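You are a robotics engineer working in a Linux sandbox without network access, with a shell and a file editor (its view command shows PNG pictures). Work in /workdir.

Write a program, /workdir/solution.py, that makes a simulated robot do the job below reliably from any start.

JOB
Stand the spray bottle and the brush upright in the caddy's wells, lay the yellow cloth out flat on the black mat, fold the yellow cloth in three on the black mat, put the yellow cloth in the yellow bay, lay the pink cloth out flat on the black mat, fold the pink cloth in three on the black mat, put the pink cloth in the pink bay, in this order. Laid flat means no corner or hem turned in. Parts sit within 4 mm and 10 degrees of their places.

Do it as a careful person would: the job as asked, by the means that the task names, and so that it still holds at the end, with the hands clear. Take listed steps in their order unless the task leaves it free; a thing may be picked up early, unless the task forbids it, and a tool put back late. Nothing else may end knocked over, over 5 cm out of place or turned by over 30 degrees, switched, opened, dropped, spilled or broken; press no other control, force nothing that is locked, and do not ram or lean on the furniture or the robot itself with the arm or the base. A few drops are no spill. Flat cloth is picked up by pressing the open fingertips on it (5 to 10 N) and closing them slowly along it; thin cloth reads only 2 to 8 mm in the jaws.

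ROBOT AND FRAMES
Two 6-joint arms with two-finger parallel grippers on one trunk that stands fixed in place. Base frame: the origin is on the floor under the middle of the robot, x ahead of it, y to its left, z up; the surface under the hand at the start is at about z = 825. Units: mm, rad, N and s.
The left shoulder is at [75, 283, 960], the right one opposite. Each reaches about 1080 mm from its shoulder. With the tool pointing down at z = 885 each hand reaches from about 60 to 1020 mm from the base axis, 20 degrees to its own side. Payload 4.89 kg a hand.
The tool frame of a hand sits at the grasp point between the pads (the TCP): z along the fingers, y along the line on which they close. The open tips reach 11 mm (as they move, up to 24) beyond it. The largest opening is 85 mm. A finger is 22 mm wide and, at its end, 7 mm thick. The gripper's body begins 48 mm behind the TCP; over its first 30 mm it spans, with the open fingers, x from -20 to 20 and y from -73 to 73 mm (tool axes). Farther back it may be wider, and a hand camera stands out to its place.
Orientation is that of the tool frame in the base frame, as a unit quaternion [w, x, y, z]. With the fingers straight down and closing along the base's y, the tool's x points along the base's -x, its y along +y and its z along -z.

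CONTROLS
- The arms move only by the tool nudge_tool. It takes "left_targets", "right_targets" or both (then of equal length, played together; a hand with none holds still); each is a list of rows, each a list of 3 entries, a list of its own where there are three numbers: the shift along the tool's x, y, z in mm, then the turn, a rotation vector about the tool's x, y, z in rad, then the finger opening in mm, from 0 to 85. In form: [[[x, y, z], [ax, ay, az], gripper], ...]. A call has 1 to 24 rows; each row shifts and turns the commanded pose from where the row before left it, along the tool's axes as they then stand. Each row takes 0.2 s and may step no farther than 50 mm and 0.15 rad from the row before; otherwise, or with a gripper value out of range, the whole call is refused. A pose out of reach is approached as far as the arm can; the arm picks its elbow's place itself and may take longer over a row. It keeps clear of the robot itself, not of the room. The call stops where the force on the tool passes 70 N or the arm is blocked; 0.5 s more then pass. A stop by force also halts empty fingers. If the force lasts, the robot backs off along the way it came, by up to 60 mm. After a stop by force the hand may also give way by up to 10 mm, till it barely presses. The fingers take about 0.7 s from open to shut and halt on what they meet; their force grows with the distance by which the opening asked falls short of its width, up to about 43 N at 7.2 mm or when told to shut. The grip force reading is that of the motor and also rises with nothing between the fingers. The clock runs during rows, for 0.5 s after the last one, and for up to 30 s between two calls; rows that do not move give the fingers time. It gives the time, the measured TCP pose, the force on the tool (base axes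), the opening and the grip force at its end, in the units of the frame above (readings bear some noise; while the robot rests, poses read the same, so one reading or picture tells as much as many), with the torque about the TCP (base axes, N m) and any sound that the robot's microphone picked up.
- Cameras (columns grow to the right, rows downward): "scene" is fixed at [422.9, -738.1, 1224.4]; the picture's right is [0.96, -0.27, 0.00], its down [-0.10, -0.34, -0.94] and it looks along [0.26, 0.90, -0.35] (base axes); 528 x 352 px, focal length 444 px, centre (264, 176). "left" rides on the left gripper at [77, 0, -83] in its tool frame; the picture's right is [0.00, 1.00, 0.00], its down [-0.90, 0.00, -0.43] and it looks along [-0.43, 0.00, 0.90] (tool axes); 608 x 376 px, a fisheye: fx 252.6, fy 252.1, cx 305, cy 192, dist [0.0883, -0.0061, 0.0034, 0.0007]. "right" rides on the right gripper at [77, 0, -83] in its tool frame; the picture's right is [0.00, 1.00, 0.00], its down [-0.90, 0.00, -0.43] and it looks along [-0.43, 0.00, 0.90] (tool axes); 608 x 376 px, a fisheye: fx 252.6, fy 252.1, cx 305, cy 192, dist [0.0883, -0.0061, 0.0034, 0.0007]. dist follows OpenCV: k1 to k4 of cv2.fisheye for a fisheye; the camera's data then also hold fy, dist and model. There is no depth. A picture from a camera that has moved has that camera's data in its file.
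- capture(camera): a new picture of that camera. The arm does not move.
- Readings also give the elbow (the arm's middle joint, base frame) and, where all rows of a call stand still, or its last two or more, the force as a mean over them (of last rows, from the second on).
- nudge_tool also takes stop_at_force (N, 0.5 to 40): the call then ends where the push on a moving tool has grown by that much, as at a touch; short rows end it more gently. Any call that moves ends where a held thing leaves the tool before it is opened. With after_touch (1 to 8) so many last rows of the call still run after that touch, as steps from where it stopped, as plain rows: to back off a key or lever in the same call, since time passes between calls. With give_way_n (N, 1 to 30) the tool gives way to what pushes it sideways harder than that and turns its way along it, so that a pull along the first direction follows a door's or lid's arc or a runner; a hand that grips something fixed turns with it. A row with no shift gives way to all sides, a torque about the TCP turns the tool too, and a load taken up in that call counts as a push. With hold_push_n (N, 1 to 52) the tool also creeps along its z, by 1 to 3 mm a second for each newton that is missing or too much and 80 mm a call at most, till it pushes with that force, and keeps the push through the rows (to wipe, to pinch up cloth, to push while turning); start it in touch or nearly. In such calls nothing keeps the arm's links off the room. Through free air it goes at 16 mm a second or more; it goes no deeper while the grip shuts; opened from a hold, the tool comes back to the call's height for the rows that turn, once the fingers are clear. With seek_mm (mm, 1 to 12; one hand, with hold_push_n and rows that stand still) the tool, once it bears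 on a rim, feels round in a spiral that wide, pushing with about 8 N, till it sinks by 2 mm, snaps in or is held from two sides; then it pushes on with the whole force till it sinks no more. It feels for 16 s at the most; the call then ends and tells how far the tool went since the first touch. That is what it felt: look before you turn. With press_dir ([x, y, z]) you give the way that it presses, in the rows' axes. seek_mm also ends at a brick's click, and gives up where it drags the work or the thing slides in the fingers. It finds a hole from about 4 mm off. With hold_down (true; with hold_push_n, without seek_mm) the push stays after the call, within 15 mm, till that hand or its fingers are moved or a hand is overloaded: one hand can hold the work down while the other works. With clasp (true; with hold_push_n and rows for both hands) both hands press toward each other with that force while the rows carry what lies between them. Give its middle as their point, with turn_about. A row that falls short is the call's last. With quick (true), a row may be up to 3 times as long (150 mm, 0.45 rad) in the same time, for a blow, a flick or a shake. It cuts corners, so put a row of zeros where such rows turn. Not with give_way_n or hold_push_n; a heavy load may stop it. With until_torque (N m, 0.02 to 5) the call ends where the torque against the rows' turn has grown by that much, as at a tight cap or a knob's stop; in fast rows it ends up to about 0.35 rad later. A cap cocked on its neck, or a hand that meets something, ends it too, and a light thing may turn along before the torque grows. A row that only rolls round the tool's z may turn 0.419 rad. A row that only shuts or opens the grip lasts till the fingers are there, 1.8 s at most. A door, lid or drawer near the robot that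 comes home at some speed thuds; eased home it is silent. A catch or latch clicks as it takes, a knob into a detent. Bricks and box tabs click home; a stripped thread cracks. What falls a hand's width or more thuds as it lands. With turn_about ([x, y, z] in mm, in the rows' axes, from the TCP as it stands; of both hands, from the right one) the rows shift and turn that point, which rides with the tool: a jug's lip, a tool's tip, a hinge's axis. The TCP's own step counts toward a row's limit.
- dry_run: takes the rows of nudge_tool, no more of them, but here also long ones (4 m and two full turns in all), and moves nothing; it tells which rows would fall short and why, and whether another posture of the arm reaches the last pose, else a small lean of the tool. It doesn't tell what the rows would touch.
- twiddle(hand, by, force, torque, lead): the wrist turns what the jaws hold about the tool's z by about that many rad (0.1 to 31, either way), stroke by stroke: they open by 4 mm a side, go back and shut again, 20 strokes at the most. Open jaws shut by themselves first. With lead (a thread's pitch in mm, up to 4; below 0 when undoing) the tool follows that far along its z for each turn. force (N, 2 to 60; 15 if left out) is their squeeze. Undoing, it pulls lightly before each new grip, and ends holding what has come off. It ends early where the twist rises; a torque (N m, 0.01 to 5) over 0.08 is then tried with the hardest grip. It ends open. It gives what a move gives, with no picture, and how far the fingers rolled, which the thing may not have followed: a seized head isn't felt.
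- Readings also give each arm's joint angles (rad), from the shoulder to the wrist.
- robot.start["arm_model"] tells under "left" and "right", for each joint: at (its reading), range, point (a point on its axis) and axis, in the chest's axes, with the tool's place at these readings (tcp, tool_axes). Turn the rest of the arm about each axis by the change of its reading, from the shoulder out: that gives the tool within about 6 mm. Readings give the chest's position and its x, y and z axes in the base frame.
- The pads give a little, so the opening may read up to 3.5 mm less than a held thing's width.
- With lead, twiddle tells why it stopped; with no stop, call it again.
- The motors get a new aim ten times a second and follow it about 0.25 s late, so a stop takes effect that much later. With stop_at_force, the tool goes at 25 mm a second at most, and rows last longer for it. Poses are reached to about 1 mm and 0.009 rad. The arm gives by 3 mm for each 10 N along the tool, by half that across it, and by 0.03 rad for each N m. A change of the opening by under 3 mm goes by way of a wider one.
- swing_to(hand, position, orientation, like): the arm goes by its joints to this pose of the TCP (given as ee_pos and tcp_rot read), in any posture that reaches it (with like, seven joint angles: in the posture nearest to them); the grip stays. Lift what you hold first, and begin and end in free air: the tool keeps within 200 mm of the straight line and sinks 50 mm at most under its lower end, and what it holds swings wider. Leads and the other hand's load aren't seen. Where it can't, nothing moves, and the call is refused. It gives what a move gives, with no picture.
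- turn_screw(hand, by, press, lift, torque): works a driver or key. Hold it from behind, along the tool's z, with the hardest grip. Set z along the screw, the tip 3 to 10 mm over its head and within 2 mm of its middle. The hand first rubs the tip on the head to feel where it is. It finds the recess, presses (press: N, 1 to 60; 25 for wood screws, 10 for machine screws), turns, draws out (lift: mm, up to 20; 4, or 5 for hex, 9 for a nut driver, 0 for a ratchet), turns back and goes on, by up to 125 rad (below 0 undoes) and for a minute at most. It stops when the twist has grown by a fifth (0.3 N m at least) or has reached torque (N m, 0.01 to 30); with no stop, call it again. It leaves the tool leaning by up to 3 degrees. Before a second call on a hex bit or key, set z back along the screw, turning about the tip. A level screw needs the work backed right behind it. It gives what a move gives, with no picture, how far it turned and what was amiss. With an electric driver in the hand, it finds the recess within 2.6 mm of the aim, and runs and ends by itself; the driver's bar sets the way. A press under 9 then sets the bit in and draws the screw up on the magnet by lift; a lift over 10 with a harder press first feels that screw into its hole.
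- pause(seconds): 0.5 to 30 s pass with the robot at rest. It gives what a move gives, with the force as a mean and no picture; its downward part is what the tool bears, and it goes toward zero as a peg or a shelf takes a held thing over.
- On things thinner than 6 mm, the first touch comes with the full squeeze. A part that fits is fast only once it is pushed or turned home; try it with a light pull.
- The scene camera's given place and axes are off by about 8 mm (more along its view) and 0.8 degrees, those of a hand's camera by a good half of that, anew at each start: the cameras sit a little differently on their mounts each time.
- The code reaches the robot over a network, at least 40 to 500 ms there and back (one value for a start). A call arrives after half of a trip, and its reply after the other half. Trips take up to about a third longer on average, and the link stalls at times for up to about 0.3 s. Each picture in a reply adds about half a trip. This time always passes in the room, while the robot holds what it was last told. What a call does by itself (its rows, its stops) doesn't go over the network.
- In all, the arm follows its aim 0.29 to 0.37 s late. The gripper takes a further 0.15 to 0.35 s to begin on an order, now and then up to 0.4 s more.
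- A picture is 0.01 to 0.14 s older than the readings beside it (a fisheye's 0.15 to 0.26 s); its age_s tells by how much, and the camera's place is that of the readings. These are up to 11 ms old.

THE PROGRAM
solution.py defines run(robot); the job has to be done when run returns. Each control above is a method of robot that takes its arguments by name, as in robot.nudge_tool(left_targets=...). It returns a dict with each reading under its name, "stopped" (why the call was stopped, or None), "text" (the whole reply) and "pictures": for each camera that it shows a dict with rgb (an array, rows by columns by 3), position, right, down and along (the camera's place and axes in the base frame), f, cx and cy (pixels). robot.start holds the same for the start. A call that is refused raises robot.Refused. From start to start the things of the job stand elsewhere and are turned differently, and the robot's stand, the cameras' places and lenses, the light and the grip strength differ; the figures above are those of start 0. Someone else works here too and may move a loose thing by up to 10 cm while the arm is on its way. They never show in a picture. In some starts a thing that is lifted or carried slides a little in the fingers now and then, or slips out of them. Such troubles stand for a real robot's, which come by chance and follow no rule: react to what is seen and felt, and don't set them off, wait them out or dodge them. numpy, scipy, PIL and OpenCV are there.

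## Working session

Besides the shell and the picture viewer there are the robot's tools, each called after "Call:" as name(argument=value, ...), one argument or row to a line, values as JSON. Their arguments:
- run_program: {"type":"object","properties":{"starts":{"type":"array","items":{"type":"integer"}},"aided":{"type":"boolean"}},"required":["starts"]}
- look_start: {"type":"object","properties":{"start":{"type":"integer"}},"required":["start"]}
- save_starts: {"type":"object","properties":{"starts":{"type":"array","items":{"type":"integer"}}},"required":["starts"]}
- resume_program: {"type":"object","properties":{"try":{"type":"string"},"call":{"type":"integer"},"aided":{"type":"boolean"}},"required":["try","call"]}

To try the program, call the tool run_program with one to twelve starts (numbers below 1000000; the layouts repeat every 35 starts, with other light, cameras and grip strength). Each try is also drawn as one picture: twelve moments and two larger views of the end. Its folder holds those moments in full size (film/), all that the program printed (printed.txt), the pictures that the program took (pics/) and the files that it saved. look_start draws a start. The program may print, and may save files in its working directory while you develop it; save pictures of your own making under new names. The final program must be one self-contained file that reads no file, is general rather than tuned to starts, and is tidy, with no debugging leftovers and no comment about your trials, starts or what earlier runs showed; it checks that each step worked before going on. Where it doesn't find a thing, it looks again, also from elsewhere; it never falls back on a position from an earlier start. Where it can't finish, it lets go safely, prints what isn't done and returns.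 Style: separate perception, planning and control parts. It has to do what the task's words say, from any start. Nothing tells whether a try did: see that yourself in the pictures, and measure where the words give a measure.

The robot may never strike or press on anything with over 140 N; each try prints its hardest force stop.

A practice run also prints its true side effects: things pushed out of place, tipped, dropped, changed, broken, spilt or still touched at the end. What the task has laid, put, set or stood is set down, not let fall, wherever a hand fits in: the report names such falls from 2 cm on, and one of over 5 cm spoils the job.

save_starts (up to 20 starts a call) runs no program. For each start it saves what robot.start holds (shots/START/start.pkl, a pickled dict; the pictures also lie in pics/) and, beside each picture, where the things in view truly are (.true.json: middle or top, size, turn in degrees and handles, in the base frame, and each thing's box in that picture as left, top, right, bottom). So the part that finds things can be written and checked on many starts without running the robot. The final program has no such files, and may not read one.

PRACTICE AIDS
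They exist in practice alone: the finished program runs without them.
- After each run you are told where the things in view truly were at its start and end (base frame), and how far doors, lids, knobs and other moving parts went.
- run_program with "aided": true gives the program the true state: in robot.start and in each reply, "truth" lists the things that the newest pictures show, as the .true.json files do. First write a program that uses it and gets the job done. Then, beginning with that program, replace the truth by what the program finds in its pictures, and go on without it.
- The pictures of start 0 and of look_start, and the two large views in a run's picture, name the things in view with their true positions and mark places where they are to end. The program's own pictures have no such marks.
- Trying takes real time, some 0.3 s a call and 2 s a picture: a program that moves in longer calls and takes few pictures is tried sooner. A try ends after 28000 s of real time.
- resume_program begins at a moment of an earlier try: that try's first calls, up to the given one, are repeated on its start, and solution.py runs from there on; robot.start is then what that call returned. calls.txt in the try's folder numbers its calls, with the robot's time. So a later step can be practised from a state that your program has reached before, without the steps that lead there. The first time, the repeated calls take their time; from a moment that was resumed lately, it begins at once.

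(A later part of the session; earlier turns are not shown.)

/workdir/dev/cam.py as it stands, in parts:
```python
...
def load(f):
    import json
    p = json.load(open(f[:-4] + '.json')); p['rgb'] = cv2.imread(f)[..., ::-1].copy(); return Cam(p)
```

```bash
cd /workdir; python3 dev/seq.py 021; python3 dev/scoops.py 021; cat dev/seq.py dev/scoops.py dev/sheet.py dev/lg.sh
```

```text
1167  / 1D2ss|F / 1D2s|F
1168  / 1D2H|F / 1D2H1D2succHucHsus|F
1169  / 1D2H1D2s|F / 1D2|F
1170  / 1D2ss|F / 1D2Hsssssss|F12111211111HsssssssHss|FHH21D2!! / !!
1171  / 1D2s|FHsus|F / 1D2sssssssHsssssssHsssssssHs|F
1172  / 1D2sss|F / 1D2ssss|F1DD2H112111111111D21!! / !!
1173  / 1D2uss|F / 1D2s|F1DD2ssssuusHH1D2111D2HsuucHsssucH!! / !!
1174  / 1D2ss|F / 1DD2suuucssHsssssssH|F
1175  / 1D2sss|F / 1D2111D2sHuHuH|F
1176  / 1D2ssss|F / 1D2sss|F
1177  / 1D2ss|F / 1D2Hss|F
1178  / 1D2D2sss|F / 1D2uss|F
1167 y w1 169 w2 80 m 4.8 | L  -3/10  76/ 1 | R   1/ 5  74/ 1 | w3.3 w2.7 | [4. 2.]  hL [61, 67] hR [66, 77] [2.4 0.4 7. ] top 22
1167 p w1 167 w2 82 m 6.0 | L   0/ 1  77/ 1 | R  -3/ 2  79/16 | w5.3 w3.4 | [ 20. -12.]  hL [89, 105] hR [72, 116] [-4.4 -1.8  9. ] top 28
1168 y w1 162 w2 79 m 8.0 | L   0/ 8  72/ 1 | R   9/12  74/ 2 | w2.9 w2.8 | [-0. -0.]  hL [71, 98] hR [86, 95] [-2.5  2.5  6. ] top 26
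1168 p w1 167 w2 84 m 5.1 | L   1/ 2  76/ 2 | R  -1/ 1  81/16 | w4.5 w4.8 | [  6. -14.]  hL [81, 92] hR [65, 114] [-2.7 -0.4  7. ] top 36
1169 y w1 169 w2 81 m 4.6 | L   0/ 2  78/ 2 | R   1/ 1  78/ 1 | w2.8 w6.3 | [10. -6.]  hL [56, 61] hR [68, 106] [ 0.9 -2.2  9. ] top 28
1169 p w1 167 w2 80 m 8.0 | L   1/ 2  77/ 3 | R  -1/ 1  77/ 1 | w4.1 w7.0 | [14.  0.]  hL [86, 105] hR [68, 108] [-1.4  0.1 10. ] top 25
1170 y w1 169 w2 82 m 4.8 | L   0/ 2  78/ 1 | R   3/ 1  81/ 1 | w7.7 w3.7 | [-4.  6.]  hL [72, 105] hR [80, 92] [ 1.9 -1.3  8. ] top 29
1171 y w1 167 w2 81 m 4.5 | L   2/ 3  78/ 4 | R   1/ 1  78/ 1 | w3.6 w7.3 | [10. -2.]  hL [60, 61] hR [70, 113] [-1.7 -2.   8. ] top 32
1171 p w1 161 w2 86 m 4.9 | L   3/13  79/14 | R  -1/11  84/ 4 | w3.2 w3.3 | [6. 4.]  hL [61, 61] hR [52, 103] [2.3 0.3 5. ] top 25
1172 y w1 160 w2 88 m 6.9 | L   6/ 3  82/ 2 | R  -1/ 7  85/ 7 | w5.4 w5.0 | [-10.  16.]  hL [65, 118] hR [84, 105] [-6.2 -4.1  9. ] top 31
1172 p w1 169 w2 82 m 5.7 | L  -2/ 7  79/ 8 | R   1/ 1  78/ 4 | w3.4 w3.3 | [54.  8.]  hL [5, 98] hR [80, 81] [ 14.1 -13.2   8. ] top 34
1173 y w1 164 w2 88 m 6.5 | L   3/ 5  76/ 1 | R  -1/11  85/ 4 | w3.3 w3.3 | [-4.  6.]  hL [58, 63] hR [55, 62] [-1.8 -0.3  5. ] top 32
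1173 p w1 169 w2 82 m 7.8 | L  -3/ 2  80/11 | R   5/ 1  76/11 | w2.4 w2.8 | [64.  8.]  hL [1, 102] hR [68, 69] [10.2 -7.5  9. ] top 29
1174 y w1 169 w2 82 m 3.6 | L   5/ 2  82/ 3 | R   4/15  77/ 1 | w3.1 w4.1 | [-4. 10.]  hL [46, 96] hR [65, 66] [ 2.8 -3.   7. ] top 28
1174 p w1 165 w2 81 m 3.7 | L   2/ 1  79/ 2 | R   4/ 1  80/ 2 | w3.5 w4.0 | [10. 10.]  hL [63, 102] hR [69, 82] [ 0.4 -0.9  8. ] top 34
1175 y w1 170 w2 81 m10.4 | L  -9/ 5  81/ 5 | R   1/ 7  75/ 1 | w3.4 w3.8 | [-6.  4.]  hL [59, 110] hR [62, 64] [-3.1  1.9  8. ] top 29
1175 p w1 167 w2 80 m 5.0 | L   1/ 1  78/ 2 | R   2/ 1  79/ 3 | w3.8 w3.7 | [ 2. -4.]  hL [83, 131] hR [100, 116] [5.9 0.7 7. ] top 24
1176 y w1  83 w2 81 m 7.7 | L   3/14  81/ 9 | R   1/14  78/11 | w2.8 w3.0 | [ 0. 10.]  hL [63, 104] hR [65, 134] [-0.3 -2.9  6. ] top 20
1176 p w1 172 w2 89 m 4.2 | L   2/ 8  89/ 7 | R   6/21  85/ 2 | w3.0 w2.8 | [ 6. 20.]  hL [44, 57] hR [66, 81] [-0.2 -3.1  6. ] top 34
1177 y w1 167 w2 84 m 3.4 | L  -1/ 9  80/12 | R   1/ 1  78/ 1 | w2.9 w4.2 | [2. 8.]  hL [64, 92] hR [68, 68] [-3.6 -2.9  5. ] top 38
1177 p w1 165 w2 90 m 3.3 | L   0/10  86/ 4 | R  -2/ 2  85/10 | w3.2 w3.0 | [-2. 20.]  hL [50, 117] hR [75, 85] [ 3.3 -3.2  6. ] top 37
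1178 y w1 165 w2 80 m 8.4 | L  10/16  73/ 4 | R   2/11  76/15 | w3.6 w3.1 | [10. -6.]  hL [75, 82] hR [66, 120] [ 5.  -2.7  6. ] top 20
1178 p w1 159 w2 87 m 3.4 | L  -0/15  84/ 2 | R   1/13  82/ 2 | w3.1 w3.0 | [4. 2.]  hL [48, 58] hR [52, 75] [2.7 0.2 6. ] top 27
import sys, glob, re
sys.path.insert(0, 'dev')
from acts import parse
S = dict(UNROLL='u', SLIDE='s', HEM='H', ONE='1', DIAG='D', SECOND='2', FLAT='|F', FOLDED='', CLOTH=' / ', FAILED='!!', BOX='', COMB='c')
for f in sorted(sum((glob.glob('runs/%s_*/log.txt' % r) for r in sys.argv[1:]), [])):
    print(f[14:18], ''.join(S.get(e[0], '') for e in parse(f))[:170])
import re, glob, sys, numpy as np
for f in sorted(sum((glob.glob('runs/%s_*/log.txt' % r) for r in sys.argv[1:]), [])):
    L = open(f).read().split('\n'); col = ''; F = []; w = ''
    for i, l in enumerate(L):
        if l.startswith('CLOTH'): col = l[6]
        if l.startswith(('FOLDED', 'AGAIN')):
            g = re.findall(r'\[([^\]]*)\]', l); n = lambda s: np.array([float(x) for x in s.split()])
            ang = float(l.split(']')[2].split()[0]); c = np.array([[float(x) for x in p.split(',')] for p in l.split('top')[1].split()[1:]]) if 'top' in l else None
            F.append((n(g[0]), n(g[1]), ang, c, float(l.split(']')[2].split()[1])))
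        if 'hoisted' in l: w = ' '.join(l.split()[4:8:2])
        if l.startswith('HANG') and F[-1][3] is not None:
            c0, size, ang, c, mis = F[-1]; a = np.radians(ang); R = np.array([[np.cos(a), np.sin(a)], [-np.sin(a), np.cos(a)]])
            loc = (c[:, :2] - c0) @ R.T; loc[:, 0] += size[0] / 2
            left = sorted(np.c_[loc, c[:, 2]][loc[:, 1] > 0].tolist()); right = sorted(np.c_[loc, c[:, 2]][loc[:, 1] < 0].tolist())
            hs = [p.split(',') for p in l.split('top')[1].split()[1:]]
            s = lambda P: ' '.join('%3.0f/%2.0f' % (p[0], p[2]) for p in P)
            ib = [x for x in L[i:i + 12] if x.startswith('INBAY')]
            print(f[14:18], col, 'w1 %3.0f w2 %2.0f m%4.1f' % (F[-2][1][0], size[0], mis), '| L', s(left), '| R', s(right), '|', w, '|', l.split('TRUE')[0][5:], 'hL', sorted(int(h[2]) for h in hs if int(h[1]) > 50), 'hR', sorted(int(h[2]) for h in hs if int(h[1]) <= 50), ib and re.sub(r'.*TRUE (\[.*\] top \d+).*', r'\1', ib[0]))
import sys, cv2, numpy as np
size, cols = int(sys.argv[1]), int(sys.argv[2]); ims = []
for a in sys.argv[3:]:
    run, ks = a.split(':')
    for k in ks.split(','):
        for j in (range(int(k.split('-')[0]), int(k.split('-')[1]) + 1) if '-' in k else [k]):
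            name = 'bay%02d.jpg' % int(j[1:]) if str(j)[0] == 'b' else 'top_%02d.jpg' % int(j)
            im = cv2.imread('/workdir/runs/%s_start%s/%s' % (run[:3], run[3:], name))
            if im is None: continue
            n = im.shape[0]; c = int(n * 0.16) * (name[0] == 't'); im = cv2.resize(im[c:n - c, c:n - c], (size, size), interpolation=cv2.INTER_AREA)
            cv2.putText(im, '%s:%s' % (run[3:], j), (3, 14), 0, 0.5, (255, 255, 0), 1); ims.append(im)
while len(ims) % cols: ims.append(np.zeros_like(ims[0]))
cv2.imwrite('/tmp/a.png', np.vstack([np.hstack(ims[i:i + cols]) for i in range(0, len(ims), cols)]))
#!/bin/bash
# lg.sh run start... : compact cloth log
r=$1; shift
for s in "$@"; do echo -n "== $s: "; sed -n '/CLOTH/,$p' runs/${r}_start$s/log.txt | grep -v 'caddyfit\|CADDY\| shut\| trailed\| laid\|stripfit\| flipped\| over \| bedded' | sed -E 's/wall [0-9]*//; s/^view ([0-9]+).*/#\1/; s/ t [0-9.]+ ([lr] )/ \1/; s/array|np.float64//g; s/\.([] ,])/\1/g; s/[(),]//g; s/ +/ /g; s/\[ /[/g; s/^SLIDE.*/SL/; s/^ pinched/p/; s/^BOX (\[[^]]*\]) (\[[^]]*\]) [-0-9.]+ (\[[^]]*\]) (\[[^]]*\]) ([0-9.]+) cr ([0-9]+) A 0?/B\3\4 m\5 c\6 /; s/ [lr] w/ /g; s/^ taut ([0-9]+).*/T\1/; s/^(HEM|ONE|DIAG|SECOND) \[\[?[-0-9 ]*\]/\1/' | cut -c1-${W:-70} | tr '\n' ';'; echo; done
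```

```bash
cd /workdir; for r in 019 020; do python3 dev/seq.py $r; done; ls runs/021_start1172; cat runs/021_start1172/printed.txt
```

```text
1120  / 1D2s|F / 1D2|F
1121  / 1DD2sussssHs|F
1123  / 1D2H1DD2s|F / 1D2sussssHs|F
1126 !!
1129  / 1D2suuHs|F / 1D2uHuus|F
1131  / 1D2s|F / 1D2Hs|F
1133  / 1D2s|F / 1D2D2|F
1137 !!
1140  / 1D2s|F / 1D2|F
1142  / 12Hs|F / 1D2uuuHsu|F
1148  / 121D2ssssssHsu|F
1152  / 1D2suss|F / 1D2Hs|F
1155  / 1D2ss|F1121D21D121DDD11111111!! / 111111D21DDD111DDD111DDD1!!
1156  / 1D2uss|F12H1D2HssuuHus|F
1157  / 1D2usssss|FHs|F
1158  / 1D2s|FH21D2suuHs|F
1159  / 1DD2Hss|F1211D2susuHsuusHuuHuuusssHssssss1111111DDD!! / 11DD1111111DD1D2usssssHusssssHssssssHssssssH!!
1160  / 1D2sHuuus1D2H|F12suHsuuu1suuu1DDD1DD1DD11DDD1DD1D1DD12H1DD!! / 1D1111111DD1D1111DD1!!
1161  / 111D2ss|FHssssssHsHHssssssHsuu1D2H1DD1D21DD2HssssssH1D21D2!! / H1D2sss|F
1162  / 12Hussus|FHuus|F
1163  / 1D2Hs|F12HuuHuuHuss|F
1164  / 12H1D2Hs|FHs|FHss|F
1165  / 121DD2s|FH1DDD1112suuHuuu1DD2111D2suuuHuu1D2sss|F1DD11D1DD21121DD1D212HuHuuHuHuH!! / suHsuHusssssHuussssHssssssHHsuHuuHsuuHusussHHu111!!
1166 !! / 1DDD1111111111111!!!! / 1D21D2uuHsussssHsssussH1D121H1DDD1D111D!!
bay01.jpg
bay01.pkl
bay02.jpg
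bay02.pkl
bay03.jpg
bay03.pkl
bay04.jpg
bay04.pkl
bay05.jpg
bay05.pkl
bay06.jpg
bay06.pkl
bay07.jpg
bay07.pkl
bay08.jpg
bay08.pkl
bay09.jpg
bay09.pkl
calls.txt
film
film.png
follow.txt
log.txt
pics
printed.txt
solution.py
top_01.jpg
top_02.jpg
top_03.jpg
top_04.jpg
top_05.jpg
top_06.jpg
top_07.jpg
top_08.jpg
top_09.jpg
top_10.jpg
top_11.jpg
top_12.jpg
top_13.jpg
top_14.jpg
top_15.jpg
top_16.jpg
top_17.jpg
top_18.jpg
top_19.jpg
top_20.jpg
top_21.jpg
top_22.jpg
top_23.jpg
top_24.jpg
top_25.jpg
top_26.jpg
top_27.jpg
top_28.jpg
top_29.jpg
top_30.jpg
top_31.jpg
top_32.jpg
top_33.jpg
top_34.jpg
top_35.jpg
top_36.jpg
top_37.jpg
top_38.jpg
top_39.jpg
top_40.jpg
top_41.jpg
top_42.jpg
top_43.jpg
top_44.jpg
top_45.jpg
top_46.jpg
top_47.jpg
top_48.jpg
top_49.jpg
top_50.jpg
top_51.jpg
top_52.jpg
top_53.jpg
top_54.jpg
top_55.jpg
top_56.jpg
top_57.jpg
Not done: lay out, fold and put away the pink cloth; it has taken too long.
```

```bash
cd /workdir; ls shots | head -50 | tr '\n' ' '; f=$(ls shots/*/pics/*scene*.true.json | head -1); python3 -c "
import json,sys
d=json.load(open('$f'))
for t in (d if isinstance(d,list) else d.get('things',d)): print(t)
"; for s in 1170 1171 1174; do W=70 dev/lg.sh 021 $s | cut -c1-6000; done
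```

```text
0 1 10 11 12 13 14 15 16 17 18 19 2 20 21 22 23 24 25 26 27 28 29 3 30 31 32 33 34 4 5 6 7 8 9 {'name': 'screen spray bottle', 'centre': [613.0, 279.0, 882.0], 'size': [34.0, 34.0, 114.0], 'yaw': 19.0, 'tilt': 0, 'foot_top_z': [825.0, 939.0], 'box': [222, 136, 237, 184]}
{'name': 'dusting brush', 'centre': [749.0, 352.0, 867.0], 'size': [19.0, 19.0, 85.0], 'yaw': -40.0, 'tilt': 0, 'foot_top_z': [825.0, 910.0], 'box': [271, 136, 278, 161]}
{'name': 'yellow cloth', 'centre': [748.0, 250.0, 841.0], 'corners': [[829.0, 225.0, 836.0], [697.0, 320.0, 829.0], [656.0, 303.0, 826.0], [767.0, 170.0, 833.0]], 'top_z': 874.0, 'box': [245, 159, 321, 190]}
{'name': 'black mat', 'top': [541.0, 42.0, 827.0], 'size': [306.0, 306.0], 'yaw': -135.0}
{'name': 'yellow bay', 'top': [749.0, -93.0, 829.0], 'size': [114.0, 280.0], 'yaw': -45.0}
{'name': 'pink cloth', 'centre': [945.0, 143.0, 843.0], 'corners': [[1048.0, 145.0, 841.0], [929.0, 243.0, 826.0], [869.0, 169.0, 842.0], [921.0, 54.0, 837.0]], 'top_z': 876.0, 'box': [345, 167, 418, 203]}
{'name': 'pink bay', 'top': [834.0, -177.0, 829.0], 'size': [114.0, 280.0], 'yaw': -45.0}
{'name': 'folded blue t-shirt', 'centre': [572.0, 528.0, 771.0], 'size': [215.0, 244.0, 21.0], 'yaw': -44.0, 'tilt': 0, 'foot_top_z': [761.0, 781.0], 'box': [153, 157, 239, 188]}
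{'name': 'folded blue t-shirt', 'centre': [567.0, 528.0, 750.0], 'size': [215.0, 244.0, 21.0], 'yaw': -46.0, 'tilt': 0, 'foot_top_z': [738.0, 762.0], 'box': [151, 178, 194, 194]}
{'name': 'cleaning caddy', 'centre': [774.0, -152.0, 841.0], 'size': [244.0, 338.0, 32.0], 'yaw': -45.0, 'tilt': 0, 'foot_top_z': [825.0, 857.0], 'box': [261, 199, 469, 352]}
== 1170: CLOTH yellow;#5;ONE 0.62 0.0;p 2.7 ;#6;#7;DIAG 0.48 d 233 [-1 -0] QQ 0.0;p 2.9 ;T249;#8;SECOND 0.94 d 184 [0 1] PP 0.0;p 2.3 ;T203;#9;B[0 0 4 -5][86 97 29 94] m19.8 c416 .920 TRUE [-6.4 8 4 ] top 28 -132-;SL;#10;B[2 -1 0 2][82 99 73 86] m12.7 c0 .971 TRUE [-9.9 3.1 2 ] top 17 -134-;SL;#11;B[2 0 2 2][84 95 72 88] m4.1 c0 1.001 TRUE [-9.2 0.9 1 ] top 14 -133-1;FLAT None t 299.7 ;p 2.3 2.1 ;#12;FOLDED [25.5 0.3] [169 248] -1.3 3.7 False TRUE [13.4 1 2 ] top 14 -59;p 2.7 2.9 ;#13;FOLDED [-16 3.3] [82 250] -2.1 4.8 True TRUE [-15.6 3 4 ] top 20 -59-1;STRIP;p 7.7 3.7 ; hoisted 7.7 3.7 ;HANG [-4 6] TRUE [98.2 50.5 93 ] top 136 79-6880 112-7592 12317372 831; strip Stripcentre=[1.5 -7 ] angle=0.0 [21 54 30 47];INBAY [1.5 -7 ] 0.0 0 TRUE [1.9 -1.3 8 ] top 29 -38-11329 27-12620 341;NUDGE; strip Stripcentre=[-0.51 -0.49] angle=-0.017453292519943295 [20 47 20;INBAY [-0.5 -0.5] -1.0 0 TRUE [1.2 0.4 6 ] top 28 -42-10626 28-12213 4;DONE yellow t 400.3 ;CLOTH pink;#14;#15;ONE 0.89 4.0;p 2.4 ;#16;DIAG 0.86 d 250 [-1 -0] QQ 0.0;p 2.4 ;T248;#17;SECOND 0.95 d 203 [0 1] PP 0.0;p 2.6 ;T202;#18;HEM 0.96 [111 -82] 0.88] [-0 -1] PP;p 2.3 2.0 ;T209;#19;B[2 4 4 9][62 96 42 55] m11.2 c130 .926 TRUE [-7.8 0.9 3 ] top 15 -126;SL;#20;B[5 1 5 2][75 92 44 88] m10.4 c18 .982 TRUE [-5.7 5.9 2 ] top 16 -118-;SL;#21;B[10 2 4 2][74 92 57 94] m11.2 c0 .962 TRUE [-6.4 0.9 2 ] top 15 -110-;SL;#22;B[2 3 1 3][73 94 38 87] m10.6 c4 .985 TRUE [-8.5 3.1 2 ] top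 15 -122-1;SL;#23;B[5 4 2 2][82 94 44 93] m12.5 c0 .969 TRUE [-10.6 -1.9 2 ] top 15 -117;SL;#24;B[4 1 2 1][82 95 53 96] m10.4 c0 .990 TRUE [-8.5 -1.2 2 ] top 15 -117-;SL;#25;B[8 4 3 1][86 89 50 98] m7.9 c0 1.002 TRUE [-9.2 -1.9 2 ] top 10 -118-;SL;#26;FLAT None t 601.8 ;p 2.5 2.1 ;#27;FOLDED [30.7 4.9] [158 251] 4.7 6.2 False TRUE [19.8 3.1 3 ] top 16 -3;p 3.2 3.2 ;#28;FOLDED [-43.7 -3.8] [70 255] 15.1 4.9 False TRUE [-40.3 -3.3 7 ] top 2;#29;ONE 0.92 0.0;p 3.0 ;#30;SECOND 0.85 d 190 [-1 -0] PP 0.0;p 2.6 ;T209;#31;ONE 0.29 0.0;p 3.2 ;#32;ONE 0.35 0.0;p 1.9 ;#33;ONE 0.78 0.0;p 0.2 ;RETRY left 0.73 1;p 2.3 ;#35;SECOND 0.6 d 132 [-0 -1] QP 14.0;p 3.1 ;T188;#36;ONE 0.35 0.0;p 3.8 ;#37;ONE 0.67 0.0;p 1.5 ; !! SHORT stopped in row 10 left hand: the held thing left the tool; t;stopped in row 10 left hand: the held thing left the tool; the command;#38;ONE 0.43 0.0;p 4.1 ;#39;ONE 0.36 0.0;p 2.5 ;#40;ONE 0.38 0.0;p 2.3 ;#41;HEM 0.92 [40 85] 0.86] [1 0] PP;p 2.4 1.7 ;T185;#42;B[-1 14 1 6][66 50 27 77] m11.2 c181 .887 TRUE [4.2 7.3 4 ] top 16 -12;SL;#43;B[1 -4 0 -1][86 45 38 97] m16.2 c128 .948 TRUE [-5 0.9 3 ] top 17 -134;SL;#44;B[1 -2 2 0][76 61 35 98] m12.7 c122 .955 TRUE [-5.7 0.2 3 ] top 16 -13;SL;#45;B[0 4 -2 0][91 63 60 96] m8.2 c5 .965 TRUE [-5.7 1.6 3 ] top 16 -136-1;SL;#46;B[1 10 2 -1][88 60 86 97] m15.7 c50 .963 TRUE [-5 0.9 3 ] top 15 -135-;SL;#47;B[3 4 0 0][86 62 82 94] m10.4 c7 .976 TRUE [-5.7 -1.2 3 ] top 15 -136-;SL;#48;B[0 5 0 -1][88 51 72 97] m7.8 c0 .969 TRUE [-4.3 -2.6 3 ] top 15 -135-;SL;#49;HEM 0.94 [111 83] 0.82] [0 1] PP;p 2.4 2.4 ;T209;#50;B[0 7 -2 15][93 70 71 36] m17.5 c361 .950 TRUE [-5 -0.5 3 ] top 16 -13;SL;#51;B[1 5 2 1][91 69 69 95] m3.2 c0 1.015 TRUE [-7.1 -4 2 ] top 13 -132-12;SL;#52;B[1 4 2 2][92 74 67 93] m3.1 c0 1.013 TRUE [-7.1 -5.4 2 ] top 13 -131-;FLAT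 None t 1180.6 ;p 2.4 2.6 ;#53;FOLDED [28.4 -5.2] [166 248] -1.1 8.5 False TRUE [17.7 -6.1 3 ] top 19;p 2.0 2.3 ;#54;FOLDED [-12.3 -8.2] [86 254] 0.0 19.8 False TRUE [-12 -9 5] top 24 -52;#55;HEM 0.62 [-37 -104] 0.77] [1 0] PP;p 2.9 2.9 ;T210;#56;HEM 0.61 [-12 -56] 0.82] [-0 -1] PP;p 3.1 0.0 ;RETRY right 0.97 1;p 0.2 ;#58;SECOND 0.82 d 149 [1 0] QP 0.0;p 1.9 ; !! GAP -12 t 1324.2; !! SHORT stopped in row 15 left hand: the force on the tool passed it;stops so far: 1 the hardest at 77 N;stopped in row 15 left hand: the force on the tool passed its limit at; !! GAP -9 t 1327.8;T127; !! GAP -19 t 1328.9; !! SHORT stopped in row 18 right hand: the force on the tool passed i;stops so far: 2 the hardest at 77 N;stopped in row 18 right hand: the force on the tool passed its limit a; !! GAP -15 t 1333.0; !! SHORT stopped in row 4 left hand: the force on the tool passed its;stops so far: 3 the hardest at 79 N;stopped in row 4 left hand: the force on the tool passed its limit at ; !! GAP -20 t 1334.5; !! GAP -41 t 1335.5; !! GAP -41 t 1337.7; !! GAP -33 t 1339.7; !! GAP -7 t 1343.4; !! GAP -2 t 1344.6;#59;ONE 0.6 0.0;p 2.7 ; !! SHORT None 'left' [707 221 848] -90 [696.49 233.24 849.91] -89 0]];stops so far: 3 the hardest at 79 N;#60;DIAG 0.38 d 201 [-1 -0] QQ 0.0;p 2.6 ;T200;#61;SECOND 0.67 d 200 [-0 -1] QP 0.0;p 3.4 ;T185;FAILED it has taken too long;CLOTH pink;FAILED it has taken too long;PASS t 1446.3 ;END t 1447.3 ;
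== 1171: CLOTH yellow;#5;ONE 0.66 0.0;p 3.2 ;#6;DIAG 0.8 d 248 [-1 -0] QQ 0.0;p 3.3 ;T249;#7;SECOND 0.93 d 197 [0 1] PP 0.0;p 3.0 ;T205;#8;B[-1 2 -1 1][90 89 23 92] m15.4 c278 .921 TRUE [-7.5 4.7 3 ] top 25 -1;SL;#9;B[1 1 2 0][96 86 90 92] m4.4 c0 1.000 TRUE [-11 -0.3 1 ] top 10 -133-1;FLAT None t 230.2 ;p 2.2 2.9 ;#10;FOLDED [44.8 7.8] [149 245] 8.8 15.0 False TRUE [33.5 7.4 4 ] top 29 6;#11;HEM 0.83 [105 -87] 0.93] [1 0] PP;p 2.8 2.4 ;T199;#12;B[0 -1 1 4][92 86 0 88] m21.5 c742 .889 TRUE [1.7 -8.8 3 ] top 26 -102;SL;#13;B[2 -3 5 1][91 94 1 90] m12.1 c202 .951 TRUE [-4 -7.4 2 ] top 21 -112-;UNROLL 1 1 True;#14;B[-3 3 -5 3][85 94 50 87] m6.3 c0 .980 TRUE [3.8 -2.4 2 ] top 9 -109-1;SL;#15;B[-2 1 -2 2][87 97 64 88] m4.3 c0 .997 TRUE [3.8 -2.4 2 ] top 8 -110-1;FLAT None t 325.1 ;p 2.8 2.6 ;#16;FOLDED [35.6 2.4] [167 251] 5.1 5.9 False TRUE [24.3 1.1 3 ] top 14 -3;p 1.9 2.8 ;#17;FOLDED [-6.8 -1.8] [81 252] 4.9 4.5 True TRUE [-6.1 -2.4 4 ] top 22 -3;STRIP;p 3.6 7.3 ; hoisted 3.6 7.3 ;HANG [10 -2] TRUE [93 48.4 87 ] top 136 85-73113 113-7570 9517161 7416; strip Stripcentre=[-0.99 -0.52] angle=0.017453292519943295 [40 54 28 ;INBAY [-1 -0.5] 1.0 0 TRUE [-1.7 -2 8 ] top 32 -38-1223 34-1251 321201;DONE yellow t 414.9 ;CLOTH pink;#18;#19;ONE 0.76 8.0;p 2.4 ;#20;DIAG 0.8 d 243 [-1 -0] QQ 0.0;p 2.9 ;T250;#21;SECOND 0.96 d 199 [0 1] PP 0.0;p 2.9 ;T201;#22;B[0 6 12 -1][98 87 10 94] m19.4 c143 .908 TRUE [-8.2 2.5 3 ] top 26 -1;SL;#23;B[2 3 12 -3][96 92 34 91] m14.8 c0 .956 TRUE [-11 -3.1 2 ] top 21 -139;SL;#24;B[1 4 7 -1][96 85 79 90] m10.1 c0 .969 TRUE [-10.3 -3.8 2 ] top 15 -14;SL;#25;B[-1 6 2 0][94 89 81 88] m8.1 c0 .958 TRUE [-6.8 -0.3 2 ] top 15 -135-;SL;#26;B[-1 6 3 1][93 85 83 90] m7.9 c95 .953 TRUE [-6.1 0.4 2 ] top 13 -136-;SL;#27;B[0 3 8 1][87 92 95 89] m9.2 c0 .982 TRUE [-8.2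 -4.5 2 ] top 15 -139-1;SL;#28;B[-1 4 5 2][90 91 89 91] m5.8 c104 .958 TRUE [-6.8 -1.7 2 ] top 13 -13;SL;#29;HEM 0.95 [84 -119] 0.94] [1 0] PP;p 2.0 0.7 ;RETRY right 0.74 1;p 2.7 ;T190;#31;B[0 1 16 2][95 97 1 90] m18.7 c40 .916 TRUE [2.4 6.1 3 ] top 22 -119-1;SL;#32;B[0 -1 17 1][98 97 61 94] m18.3 c46 .959 TRUE [-1.8 3.2 2 ] top 17 -12;SL;#33;B[0 2 15 1][97 95 77 97] m15.9 c0 .988 TRUE [-2.5 3.9 1 ] top 14 -124-;SL;#34;B[-2 3 5 2][86 97 79 94] m8.2 c0 .957 TRUE [0.3 12.4 2 ] top 15 -119-1;SL;#35;B[-2 4 8 2][89 95 91 95] m9.4 c0 .964 TRUE [1 13.1 2 ] top 16 -119-115;SL;#36;B[-3 3 3 2][87 96 83 88] m6.4 c0 .956 TRUE [3.1 18.1 2 ] top 15 -115-1;SL;#37;B[-2 3 5 2][86 96 95 85] m7.0 c0 .963 TRUE [3.1 18.1 2 ] top 15 -115-1;SL;#38;HEM 0.81 [103 -89] 0.97] [1 0] PP;p 2.3 0.0 ;RETRY right 0.72 1;p 2.9 ;T190;#40;B[-1 5 12 2][98 96 66 94] m14.3 c44 .924 TRUE [6 3.9 3 ] top 20 -117-1;SL;#41;B[-3 7 3 3][83 97 81 93] m13.0 c1 .931 TRUE [5.3 11.7 3 ] top 16 -115-;SL;#42;B[-2 5 5 2][85 93 93 90] m6.4 c0 .959 TRUE [7.4 12.4 2 ] top 15 -114-1;SL;#43;B[-1 3 10 1][93 97 82 92] m10.5 c0 .985 TRUE [6.7 10.3 2 ] top 15 -116;SL;#44;B[-1 4 8 1][86 95 88 94] m8.8 c0 .980 TRUE [7.4 11 2 ] top 15 -116-115;SL;#45;B[-2 5 4 1][89 97 84 91] m5.9 c0 .961 TRUE [8.1 17.4 2 ] top 15 -112-1;SL;#46;B[-1 4 6 1][91 95 94 97] m6.9 c0 .968 TRUE [8.8 16.7 2 ] top 15 -112-1;SL;#47;HEM 0.93 [114 -83] 0.98] [-0 -1] PP;p 2.6 2.1 ;T207;#48;B[-1 12 2 2][96 82 60 98] m12.4 c2 .972 TRUE [8.8 1.1 2 ] top 11 -116-;SL;#49;B[2 4 3 2][95 93 28 93] m5.9 c0 1.003 TRUE [11.6 2.5 1 ] top 12 -112-1;p 2.8 2.9 ;#50;FOLDED [50 2.8] [161 250] -0.5 6.6 False TRUE [37.8 3.2 3 ] top 16 -27;p 2.4 2.7 ;#51;FOLDED [12.3 6.4] [86 255] 0.8 4.9 True TRUE [10.9 4.6 5 ] top 20 -30-;STRIP;p 3.2 3.3 ; hoisted 3.2 3.3 ;HANG [6 4] TRUE [91.6 51.2 82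 ] top 135 79-68103 115-7152 10017461 801; strip Stripcentre=[6.44 1.73] angle=0.03490658503988659 [19 83 29 67];INBAY [6.4 1.7] 2.0 0 TRUE [2.3 0.3 5 ] top 25 -35-12112 40-12216 3612;NUDGE; strip Stripcentre=[-0.5 -0.02] angle=0.03490658503988659 [41 69 36 53;INBAY [-0.5 -0 ] 2.0 0 TRUE [-0.9 -0.4 4 ] top 21 -39-1221 37-1221 331;DONE pink t 960.5 ;PASS t 960.5 ; inwell spray bottle [-0.5 -1.5] 0.64; inwell brush [-2.5 -0.5] 0.7; inwell spray bottle [-1 -1.5] 0.64; inwell brush [-3 -1] 0.7; strip Stripcentre=[-0.98 -1.02] angle=0.017453292519943295 [28 62 25 ;INBAY [-1 -1] 1.0 0 TRUE [-2.3 -2.4 8 ] top 32 -38-1223 33-1251 311201; strip Stripcentre=[-0.5 -0.02] angle=0.03490658503988659 [36 68 36 54;INBAY [-0.5 -0 ] 2.0 0 TRUE [-0.4 -0.9 4 ] top 21 -39-1221 38-1231 341;END t 975.8 ;
== 1174: CLOTH yellow;#5;ONE 0.63 0.0;p 2.6 ;#6;DIAG 0.73 d 227 [-1 -0] QQ 0.0;p 2.9 ;T247;#7;SECOND 0.85 d 175 [0 1] PP 0.0;p 2.9 ;T188;#8;B[6 0 2 10][85 96 97 57] m9.4 c1049 .888 TRUE [-17.2 14.4 3 ] top 17 -;SL;#9;B[2 -2 5 3][96 95 97 87] m6.1 c0 .987 TRUE [-6.6 9.4 1 ] top 9 -140-10;SL;#10;B[3 -1 4 2][97 96 97 89] m3.3 c0 .993 TRUE [-6.6 9.4 1 ] top 7 -140-10;FLAT None t 245.9 ;p 2.0 2.6 ;#11;FOLDED [19.8 9.6] [169 246] -2.7 4.2 False TRUE [8.9 9.4 2 ] top 12 -6;p 3.0 2.9 ;#12;FOLDED [-24.2 12 ] [82 254] -3.0 3.6 True TRUE [-22.9 10.1 4 ] top 16 ;STRIP;p 3.1 4.1 ; hoisted 3.1 4.1 ;HANG [-4 10] TRUE [93.8 50.4 80 ] top 138 77-6865 97-7566 11117346 871; strip Stripcentre=[0.43 -4.01] angle=-0.017453292519943295 [38 59 100;INBAY [0.4 -4 ] -1.0 0 TRUE [2.8 -3 7 ] top 28 -42-12424 33-12714 4311;NUDGE; strip Stripcentre=[-0.93 2.03] angle=-0.03490658503988659 [45 53 60 9;INBAY [-0.9 2 ] -2.0 0 TRUE [1.7 0.5 6 ] top 23 -45-11623 27-1235 4512;DONE yellow t 347.5 ;CLOTH pink;#13;#14;ONE 0.93 2.0;p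 2.1 ;#15;DIAG 0.78 d 240 [-1 -0] QQ 0.0;p 2.3 ;T251;#16;#17;DIAG 0.92 d 252 [-1 -0] QQ 0.0;p 2.3 ;T249;#18;SECOND 0.97 d 209 [0 1] PP 0.0;p 2.7 ;T208;#19;B[-2 8 0 17][82 5 96 51] m22.9 c295 .920 TRUE [-1 0.9 3 ] top 19 -128-;SL;#20;B[1 5 1 1][89 3 95 43] m8.8 c125 .933 TRUE [-1 9.4 2 ] top 16 -130-951;UNROLL 1 -1 False;#21;B[1 9 1 5][86 4 96 27] m8.3 c149 .928 TRUE [-1.7 10.1 3 ] top 16 -130-;UNROLL -1 1 True;#22;B[1 5 3 3][80 2 97 40] m9.8 c56 .920 TRUE [-7.3 15.8 2 ] top 16 -135-8;UNROLL 1 -1 False;#23;B[2 8 2 3][85 3 97 36] m9.4 c98 .917 TRUE [-7.3 15.8 2 ] top 16 -135-8;COMB 1 -1 True;#24;B[4 2 1 4][98 91 80 38] m9.1 c97 .920 TRUE [-7.3 15.8 2 ] top 16 -135-;SL;#25;B[1 2 2 11][97 93 88 42] m12.0 c69 .938 TRUE [-9.5 13.6 2 ] top 15 -13;SL;#26;HEM 0.91 [78 -95] 0.91] [1 0] PP;p 0.2 2.3 ;RETRY left 0.9 1;p 2.2 ;T197;#28;B[0 12 0 6][94 82 87 41] m10.1 c128 .927 TRUE [8.2 0.2 3 ] top 16 -116;SL;#29;B[2 -3 4 6][96 95 88 39] m9.7 c54 .943 TRUE [6.8 -13.9 2 ] top 16 -114;SL;#30;B[1 -2 4 7][96 99 85 47] m8.7 c49 .946 TRUE [4.7 -14.6 2 ] top 14 -113;SL;#31;B[2 -3 5 7][94 96 90 43] m10.7 c79 .946 TRUE [-1 -17.5 2 ] top 15 -118;SL;#32;B[1 -3 4 7][93 96 91 38] m8.8 c55 .947 TRUE [-3.1 -18.2 2 ] top 14 -11;SL;#33;B[2 -3 5 5][95 97 88 45] m9.9 c76 .945 TRUE [-3.1 -19.6 2 ] top 16 -11;SL;#34;#35;B[2 -2 4 5][93 94 93 40] m7.7 c61 .952 TRUE [-3.1 -21 2 ] top 14 -110-;SL;#36;HEM 0.88 [101 -103] 0.95] [1 0] PP;p 1.7 2.4 ;T205;#37;B[1 1 1 0][97 95 96 84] m2.7 c0 .991 TRUE [17.4 -4.7 2 ] top 14 -100-1;FLAT None t 722.5 ;p 2.2 2.8 ;#38;FOLDED [52 -2.6] [165 248] 1.7 3.0 False TRUE [42.2 -2.6 2 ] top 12 -2;p 2.1 2.4 ;#39;FOLDED [13 -0.7] [81 252] 2.2 3.7 True TRUE [13.9 -2.6 4 ] top 17 -19-;STRIP;p 3.5 4.0 ; hoisted 3.5 4.0 ;HANG [10 10] TRUE [93.1 52.5 85 ] top 139 81-6482 106-7469 10417363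 80; strip Stripcentre=[0 -1] angle=0.0 [34 45 44 64];INBAY [0 -1] 0.0 0 TRUE [0.4 -0.9 8 ] top 34 -37-11332 31-1241 401192 ;DONE pink t 817.0 ;PASS t 817.0 ; inwell spray bottle [0.5 -0.5] 0.7; inwell brush [-2.5 1.5] 0.71; inwell spray bottle [0 -1] 0.69; inwell brush [-3 0] 0.69; strip Stripcentre=[-0.43 2.02] angle=-0.03490658503988659 [42 59 61 9;INBAY [-0.4 2 ] -2.0 0 TRUE [2.3 -0 6 ] top 23 -44-11623 28-1235 45120; strip Stripcentre=[0 -1] angle=0.0 [40 44 41 61];INBAY [0 -1] 0.0 0 TRUE [0.2 -1.2 8 ] top 34 -38-11432 31-1241 401192 ;END t 833.8 ;
```

```bash
cd /workdir; for f in runs/0{17,18,19,20,21}_*/log.txt; do awk -v f=${f:5:13} '/^CLOTH/{c=$2} /^BOX/{b=$0} /^FLAT/{k=0} /^ pinched/{p=$5" "$7} /^FOLDED/{k++; s=$0; sub(/TRUE.*/,"",s); sub(/FOLDED/,"",s); if(k==1){line=f" "substr(c,1,1)" "p" "s} else {print line" || "p" "s; line=""}} /^(HEM|ONE)/{if(line!=""){print line" || X"; line=""}}' $f; done | sed 's/_start/ /; s/False//; s/  */ /g' | tail -90
```

```text
017 1052 y w2.8 w2.9 [36. 11.] [167. 251.] -0.8 6.8 True || w2.9 w3.0 [-2. 10.] [ 90. 255.] -0.7 3.7 True
017 1052 p w2.8 w2.7 [29. 1.] [169. 249.] -0.2 3.7 True || w1.9 w2.5 [-8. -1.] [ 92. 255.] -0.7 8.5 True
017 1053 y w2.4 w2.0 [28. 7.] [170. 249.] -1.1 5.9 True || w2.4 w2.5 [-16. 8.] [ 82. 258.] -3.2 8.4 True
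017 1053 p w2.4 w1.5 [47. 2.] [170. 244.] -8.5 11.2 || w2.4 w2.4 [-31. 11.] [ 78. 245.] 0.2 20.7 False
017 1055 y w2.5 w2.4 [46. 8.] [169. 249.] -3.3 4.1 True || w2.8 w2.3 [-22. 16.] [ 83. 251.] 7.5 8.5 True
017 1059 y w2.8 w3.0 [31. 10.] [168. 246.] -8.1 13.6 || w2.7 w2.8 [-25. 16.] [ 79. 255.] -15.3 4.5 True
017 1059 p w2.8 w2.9 [ 55. -12.] [155. 247.] -8.9 4.5 True || w2.7 w2.9 [24. -1.] [ 85. 252.] -12.9 7.2 True
017 1061 y w2.6 w2.2 [31. 5.] [158. 246.] 1.4 6.2 True || w2.9 w2.7 [-25. 5.] [ 93. 247.] 0.0 8.8 True
017 1063 y w3.0 w2.8 [31. 1.] [168. 246.] -1.0 3.7 True || w2.5 w2.8 [-9. 2.] [ 83. 251.] -1.5 18.1 
017 1066 y w2.6 w2.4 [29. 0.] [170. 246.] -4.2 10.9 True || w2.6 w2.9 [-50. 11.] [ 82. 257.] 5.5 5.1 True
017 1069 y w2.6 w2.3 [30. -9.] [164. 248.] 8.1 10.1 True || w2.8 w2.3 [-43. -19.] [ 80. 252.] 3.5 9.1 True
017 1073 y w2.9 w2.3 [40. -1.] [169. 249.] -2.4 2.6 True || w2.4 w2.2 [-14. 4.] [ 89. 252.] -6.1 13.6 
017 1073 p w2.4 w2.1 [38. -8.] [169. 251.] -4.7 4.6 True || w2.5 w2.4 [-2. -5.] [ 86. 253.] -4.8 4.9 True
017 1078 y w2.2 615 [47. -0.] [170. 243.] 7.9 12.2 || w2.6 w2.3 [-26. -7.] [ 74. 248.] 12.4 13.2 False
017 1078 y w2.3 w2.2 [18. -2.] [168. 248.] -1.4 6.7 True || w2.3 w2.8 [-46. 3.] [ 84. 257.] 5.6 7.0 True
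017 1083 y w3.1 w2.6 [43. 15.] [166. 249.] 5.8 8.6 True || w2.8 w2.8 [ 6. 10.] [ 89. 253.] 5.7 5.7 True
017 1083 p w2.3 w3.0 [54. 5.] [160. 247.] -6.2 8.2 True || w3.1 w2.8 [ 2. 13.] [ 84. 253.] 1.7 7.2 True
018 1089 y w2.4 w2.3 [81. 12.6] [ 82. 253.] 3.0 5.4 True || X
018 1093 y w2.5 w1.8 [84.9 13.4] [ 91. 258.] 9.1 13.5 || X
018 1095 y w8.1 w2.4 [10.5 10.5] [189. 250.] 6.1 10.2 || X
018 1099 y w3.0 w2.8 [86.5 9.1] [ 94. 251.] -0.7 4.0 || X
018 1100 y w2.3 w1.7 [73.1 9.2] [ 96. 251.] -7.0 4.7 || X
018 1102 y w2.5 w2.6 [84.4 7.7] [ 90. 251.] -0.9 8.3 True || X
018 1111 y w2.3 w2.8 [82.5 11.5] [ 81. 254.] 0.3 4.2 True || X
018 1112 y w2.1 w2.8 [64.9 4.3] [ 84. 254.] 0.3 6.1 True || X
018 1116 y w1.9 w2.5 [88.5 7.1] [ 81. 258.] 2.4 7.1 True || X
019 1120 y w2.9 w2.8 [25.9 -4.4] [170. 247.] -3.5 3.3 || w3.0 w1.9 [-14.2 -2.6] [ 81. 251.] -5.0 6.8 True 
019 1120 p w1.6 w1.9 [33.5 8.9] [169. 248.] -1.1 11.4 || w3.0 w2.8 [-6.6 8.5] [ 85. 252.] -0.6 4.5 True 
019 1121 y w2.8 w2.4 [34.6 -2.4] [167. 248.] -3.5 3.8 || w2.2 w2.5 [-3.4 1.1] [ 81. 252.] -4.2 3.8 True 
019 1123 y w2.4 w8.4 [28.7 -2.5] [168. 248.] -0.2 4.0 || w2.5 w2.5 [-12.2 -0.1] [ 80. 252.] 0.7 3.8 True 
019 1123 p w2.6 w2.5 [36.6 -4. ] [155. 248.] -2.7 2.9 || w2.5 w2.2 [11.2 -3. ] [ 87. 253.] -2.5 6.3 True 
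019 1129 y w2.2 w2.5 [ 40.9 -12.5] [167. 248.] 3.0 3.2 || w2.4 w2.9 [ 0.2 -14.7] [ 81. 253.] 4.2 4.5 True 
019 1129 p w2.1 w2.4 [44. 4.7] [157. 247.] -1.4 8.4 || w2.7 w2.4 [-1.6 6.9] [ 91. 252.] 1.6 9.5 True 
019 1131 y w2.2 w2.4 [31.9 15.6] [164. 248.] -2.7 11.4 || w2.6 w2.9 [-8.2 22.6] [ 80. 255.] -3.8 5.4 True 
019 1131 p w2.5 w2.2 [33.9 -5.6] [169. 249.] -0.4 4.6 || w2.4 w2.3 [-13.3 -1.7] [ 87. 250.] 2.7 5.8 True 
019 1133 y w2.2 w2.9 [39.1 5.4] [166. 248.] -4.7 3.6 || w2.8 w2.8 [2. 9.1] [ 84. 251.] -5.0 6.0 True 
019 1133 p w1.8 w2.9 [39.6 6.7] [168. 248.] -2.0 4.7 || w2.2 w2.6 [-3. 10.1] [ 83. 250.] -1.2 7.5 True 
019 1140 y w2.5 w2.5 [33.7 16.9] [168. 246.] 5.9 4.5 || w2.2 w2.4 [-10.9 13.4] [ 82. 251.] 7.4 5.0 True 
019 1140 p w2.7 w2.7 [43.2 4.3] [167. 248.] 3.5 3.5 || w2.3 w2.4 [7.6 1.4] [ 80. 249.] 3.4 5.7 True 
019 1142 y w2.3 w2.5 [35. -6.] [168. 248.] 0.9 2.3 || w2.5 w2.3 [-2.7 -7.7] [ 82. 252.] 0.8 4.0 True 
019 1142 p w2.4 w2.3 [45.4 1.4] [166. 249.] 2.3 4.8 || w2.3 w2.7 [10.3 0.5] [ 91. 252.] 1.8 4.8 True 
019 1148 y w3.0 w2.5 [37. 3.5] [168. 249.] 4.3 5.8 || w2.5 w2.4 [-1.5 2.8] [ 82. 253.] 4.5 3.2 True 
019 1152 y w2.3 w2.9 [25. -9.5] [168. 250.] -3.6 5.3 || w3.1 w3.1 [-13.1 -7.4] [ 82. 252.] -3.1 4.9 True 
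019 1152 p w2.7 w2.8 [23.7 6.6] [169. 248.] 2.5 2.7 || w2.8 w2.8 [-17.3 4.8] [ 81. 253.] 3.1 4.4 True 
020 1155 y w2.5 w2.3 [29.2 6. ] [168. 248.] 0.5 4.5 || w2.7 w2.2 [-10.4 5.1] [ 82. 250.] 0.3 5.2 True 
020 1156 y w2.4 w2.7 [45.2 5.8] [167. 250.] -5.7 3.8 || w2.6 w2.6 [ 4.2 11.4] [ 82. 252.] -5.3 3.5 True 
020 1156 y w2.8 w2.5 [26.4 -7.2] [168. 246.] -4.6 4.7 || w2.4 w2.3 [-14.8 -3.8] [ 82. 250.] -4.6 4.5 True 
020 1157 y w3.4 w2.7 [40.3 15.8] [162. 248.] 3.7 13.1 || X
020 1157 y w2.8 w2.6 [47.7 -5.9] [162. 251.] 3.0 15.9 || w2.8 w3.0 [ 0.2 -23.6] [ 82. 257.] -4.4 6.4 True 
020 1158 y w2.5 w2.5 [27. 9.4] [169. 246.] -1.4 7.4 || w2.5 w2.3 [-19. 9.9] [ 83. 252.] -0.6 4.7 True 
020 1158 y w2.4 w2.1 [30.1 -4. ] [174. 245.] 1.7 8.3 || w2.7 w2.5 [-14.1 -5.7] [ 90. 250.] 1.8 6.7 True 
020 1159 y w2.9 w2.6 [41.9 0.9] [164. 251.] 2.1 5.1 || w3.0 w2.9 [ 5.2 -1.6] [ 83. 252.] 2.6 5.1 True 
020 1160 y w2.8 w2.6 [18.8 3.1] [169. 249.] 6.7 2.9 || w2.5 w10.4 [-21.3 0.5] [ 81. 252.] 5.2 6.1 True 
020 1161 y w2.4 w2.6 [28.2 -0.3] [168. 246.] -4.5 3.3 || X
020 1161 y w2.4 w2.7 [39.4 13.8] [155. 250.] -0.3 4.4 || w2.9 w2.8 [ 3.8 16.2] [ 83. 254.] -0.4 5.2 True 
020 1162 y w2.8 w2.8 [ 49.9 -17.1] [163. 251.] -2.4 6.8 || X
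020 1162 y w2.4 w2.3 [34.9 -6.2] [167. 251.] 0.6 6.6 || w2.7 w2.7 [-0.6 4.2] [ 89. 261.] -0.7 9.9 True 
020 1163 y w3.1 w2.7 [27. -4.2] [163. 249.] 1.6 11.7 || w2.4 w2.5 [-11.5 -5.9] [ 81. 253.] 1.8 4.1 True 
020 1163 y w2.6 w1.2 [39.1 0.6] [169. 249.] 0.7 3.1 || w2.3 w2.5 [-2.7 -2.2] [ 82. 255.] 0.6 4.6 True 
020 1164 y w2.6 w2.3 [39. -0.1] [168. 249.] -1.3 4.3 || w2.4 w2.4 [-0.4 2.5] [ 81. 254.] -0.9 3.9 True 
020 1164 y w2.5 w2.5 [58.3 19.6] [154. 246.] 18.3 5.4 || X
020 1164 y w2.5 w2.5 [41.4 -7.6] [162. 251.] 0.5 4.7 || w2.2 w2.7 [ 6. -4.5] [ 84. 254.] -1.0 6.2 True 
020 1165 y w2.6 w2.3 [39.9 7.3] [164. 248.] 0.2 4.1 || w2.4 w2.8 [0.7 4.3] [ 81. 248.] 0.2 7.4 True 
020 1165 y w2.4 w2.8 [38.7 3.6] [167. 249.] -4.1 5.1 || w2.2 w2.8 [0.3 5. ] [ 81. 249.] -2.9 6.6 True 
021 1167 y w2.8 w2.3 [30.1 9.4] [169. 248.] -2.2 7.2 || w2.8 w2.1 [-10.5 12.6] [ 80. 252.] -2.8 4.8 True 
021 1167 p w2.5 w2.3 [35.3 7.2] [167. 250.] -4.2 4.0 || w2.4 w2.2 [-2.9 11.4] [ 82. 252.] -4.0 6.0 True 
021 1168 y w2.4 w2.5 [31.9 7.6] [162. 249.] -6.5 3.4 || w2.8 w2.4 [-1.2 13.3] [ 79. 249.] -4.4 8.0 True 
021 1168 p w2.3 w2.4 [38.4 -0.7] [167. 251.] 0.6 7.2 || w2.8 w2.3 [ 0.5 -3.3] [ 84. 250.] 0.3 5.1 True 
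021 1169 y w2.4 w2.5 [31.9 7.3] [169. 249.] -2.8 3.3 || w2.4 w2.4 [-8. 10.3] [ 81. 252.] -2.5 4.6 True 
021 1169 p w2.4 w2.7 [33.6 7.5] [167. 249.] -4.3 4.3 || w1.8 w2.5 [-4.8 11.4] [ 80. 249.] -4.5 8.0 True 
021 1170 y w2.3 w2.1 [25.5 0.3] [169. 248.] -1.3 3.7 || w2.7 w2.9 [-16. 3.3] [ 82. 250.] -2.1 4.8 True 
021 1170 p w2.5 w2.1 [30.7 4.9] [158. 251.] 4.7 6.2 || w3.2 w3.2 [-43.7 -3.8] [ 70. 255.] 15.1 4.9 False 
021 1170 p w2.4 w2.6 [28.4 -5.2] [166. 248.] -1.1 8.5 || w2.0 w2.3 [-12.3 -8.2] [ 86. 254.] 0.0 19.8 False 
021 1171 y w2.2 w2.9 [44.8 7.8] [149. 245.] 8.8 15.0 || X
021 1171 y w2.8 w2.6 [35.6 2.4] [167. 251.] 5.1 5.9 || w1.9 w2.8 [-6.8 -1.8] [ 81. 252.] 4.9 4.5 True 
021 1171 p w2.8 w2.9 [50. 2.8] [161. 250.] -0.5 6.6 || w2.4 w2.7 [12.3 6.4] [ 86. 255.] 0.8 4.9 True 
021 1172 y w2.7 w2.6 [32.1 5.3] [160. 250.] -6.1 6.1 || w2.5 w2.4 [-33.5 10.5] [ 88. 255.] 5.2 6.9 True 
021 1172 p w2.3 w2.5 [28.7 7.5] [169. 250.] -3.0 4.1 || w2.1 w2.8 [-14.8 0.2] [ 82. 252.] -3.9 5.7 True 
021 1173 y w2.9 w2.6 [27.4 2.1] [164. 248.] -4.8 7.2 || w2.1 w2.7 [-9.3 4.5] [ 88. 251.] -3.7 6.5 True 
021 1173 p w1.6 w2.6 [29.5 3.4] [169. 248.] -0.4 14.5 || w2.4 w3.0 [-6.6 6.2] [ 82. 254.] -0.3 7.8 True 
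021 1174 y w2.0 w2.6 [19.8 9.6] [169. 246.] -2.7 4.2 || w3.0 w2.9 [-24.2 12. ] [ 82. 254.] -3.0 3.6 True 
021 1174 p w2.2 w2.8 [52. -2.6] [165. 248.] 1.7 3.0 || w2.1 w2.4 [13. -0.7] [ 81. 252.] 2.2 3.7 True 
021 1175 y w1.6 w3.2 [29.9 13. ] [170. 244.] 6.2 14.0 || w2.7 w2.9 [-14.9 7.8] [ 81. 251.] 5.6 10.4 True 
021 1175 p w2.4 w2.7 [46.6 0.8] [167. 251.] -0.6 4.2 || w2.1 w2.7 [8.6 6.1] [ 80. 250.] -0.7 5.0 True 
021 1176 y w2.9 w2.6 [36.4 5.2] [154. 247.] -0.3 3.8 || w3.0 w2.9 [1. 7.] [ 83. 251.] -0.7 2.4 True 
021 1176 p w9.9 1941 [31.1 9.6] [172. 248.] 1.1 4.8 || w3.1 w2.4 [-15.4 9.3] [ 89. 252.] 1.1 4.2 True 
021 1177 y w2.6 w2.7 [25.7 9.9] [167. 249.] -5.7 7.5 || w3.0 w2.5 [-13.4 14.3] [ 84. 251.] -6.1 3.4 True 
021 1177 p w3.0 w3.0 [48.8 0.7] [165. 247.] -2.5 8.2 || w1.9 w2.2 [9.1 2.1] [ 90. 255.] -6.0 3.3 True 
021 1178 y w2.1 w2.4 [41.4 6.6] [165. 249.] 3.1 7.0 || w1.9 w2.5 [ 1.8 10.7] [ 80. 254.] 0.5 8.4 True 
021 1178 p w2.4 w2.4 [37.9 -1.5] [159. 250.] -3.8 6.0 || w2.7 w2.4 [-22.1 -2.4] [ 87. 254.] 10.5 3.4 True 
```

```bash
cd /workdir; python3 dev/sheet.py 270 6 0211170:26-31,52-55 0211171:9-10 0211174:28-33
```

```text
(no output)
```

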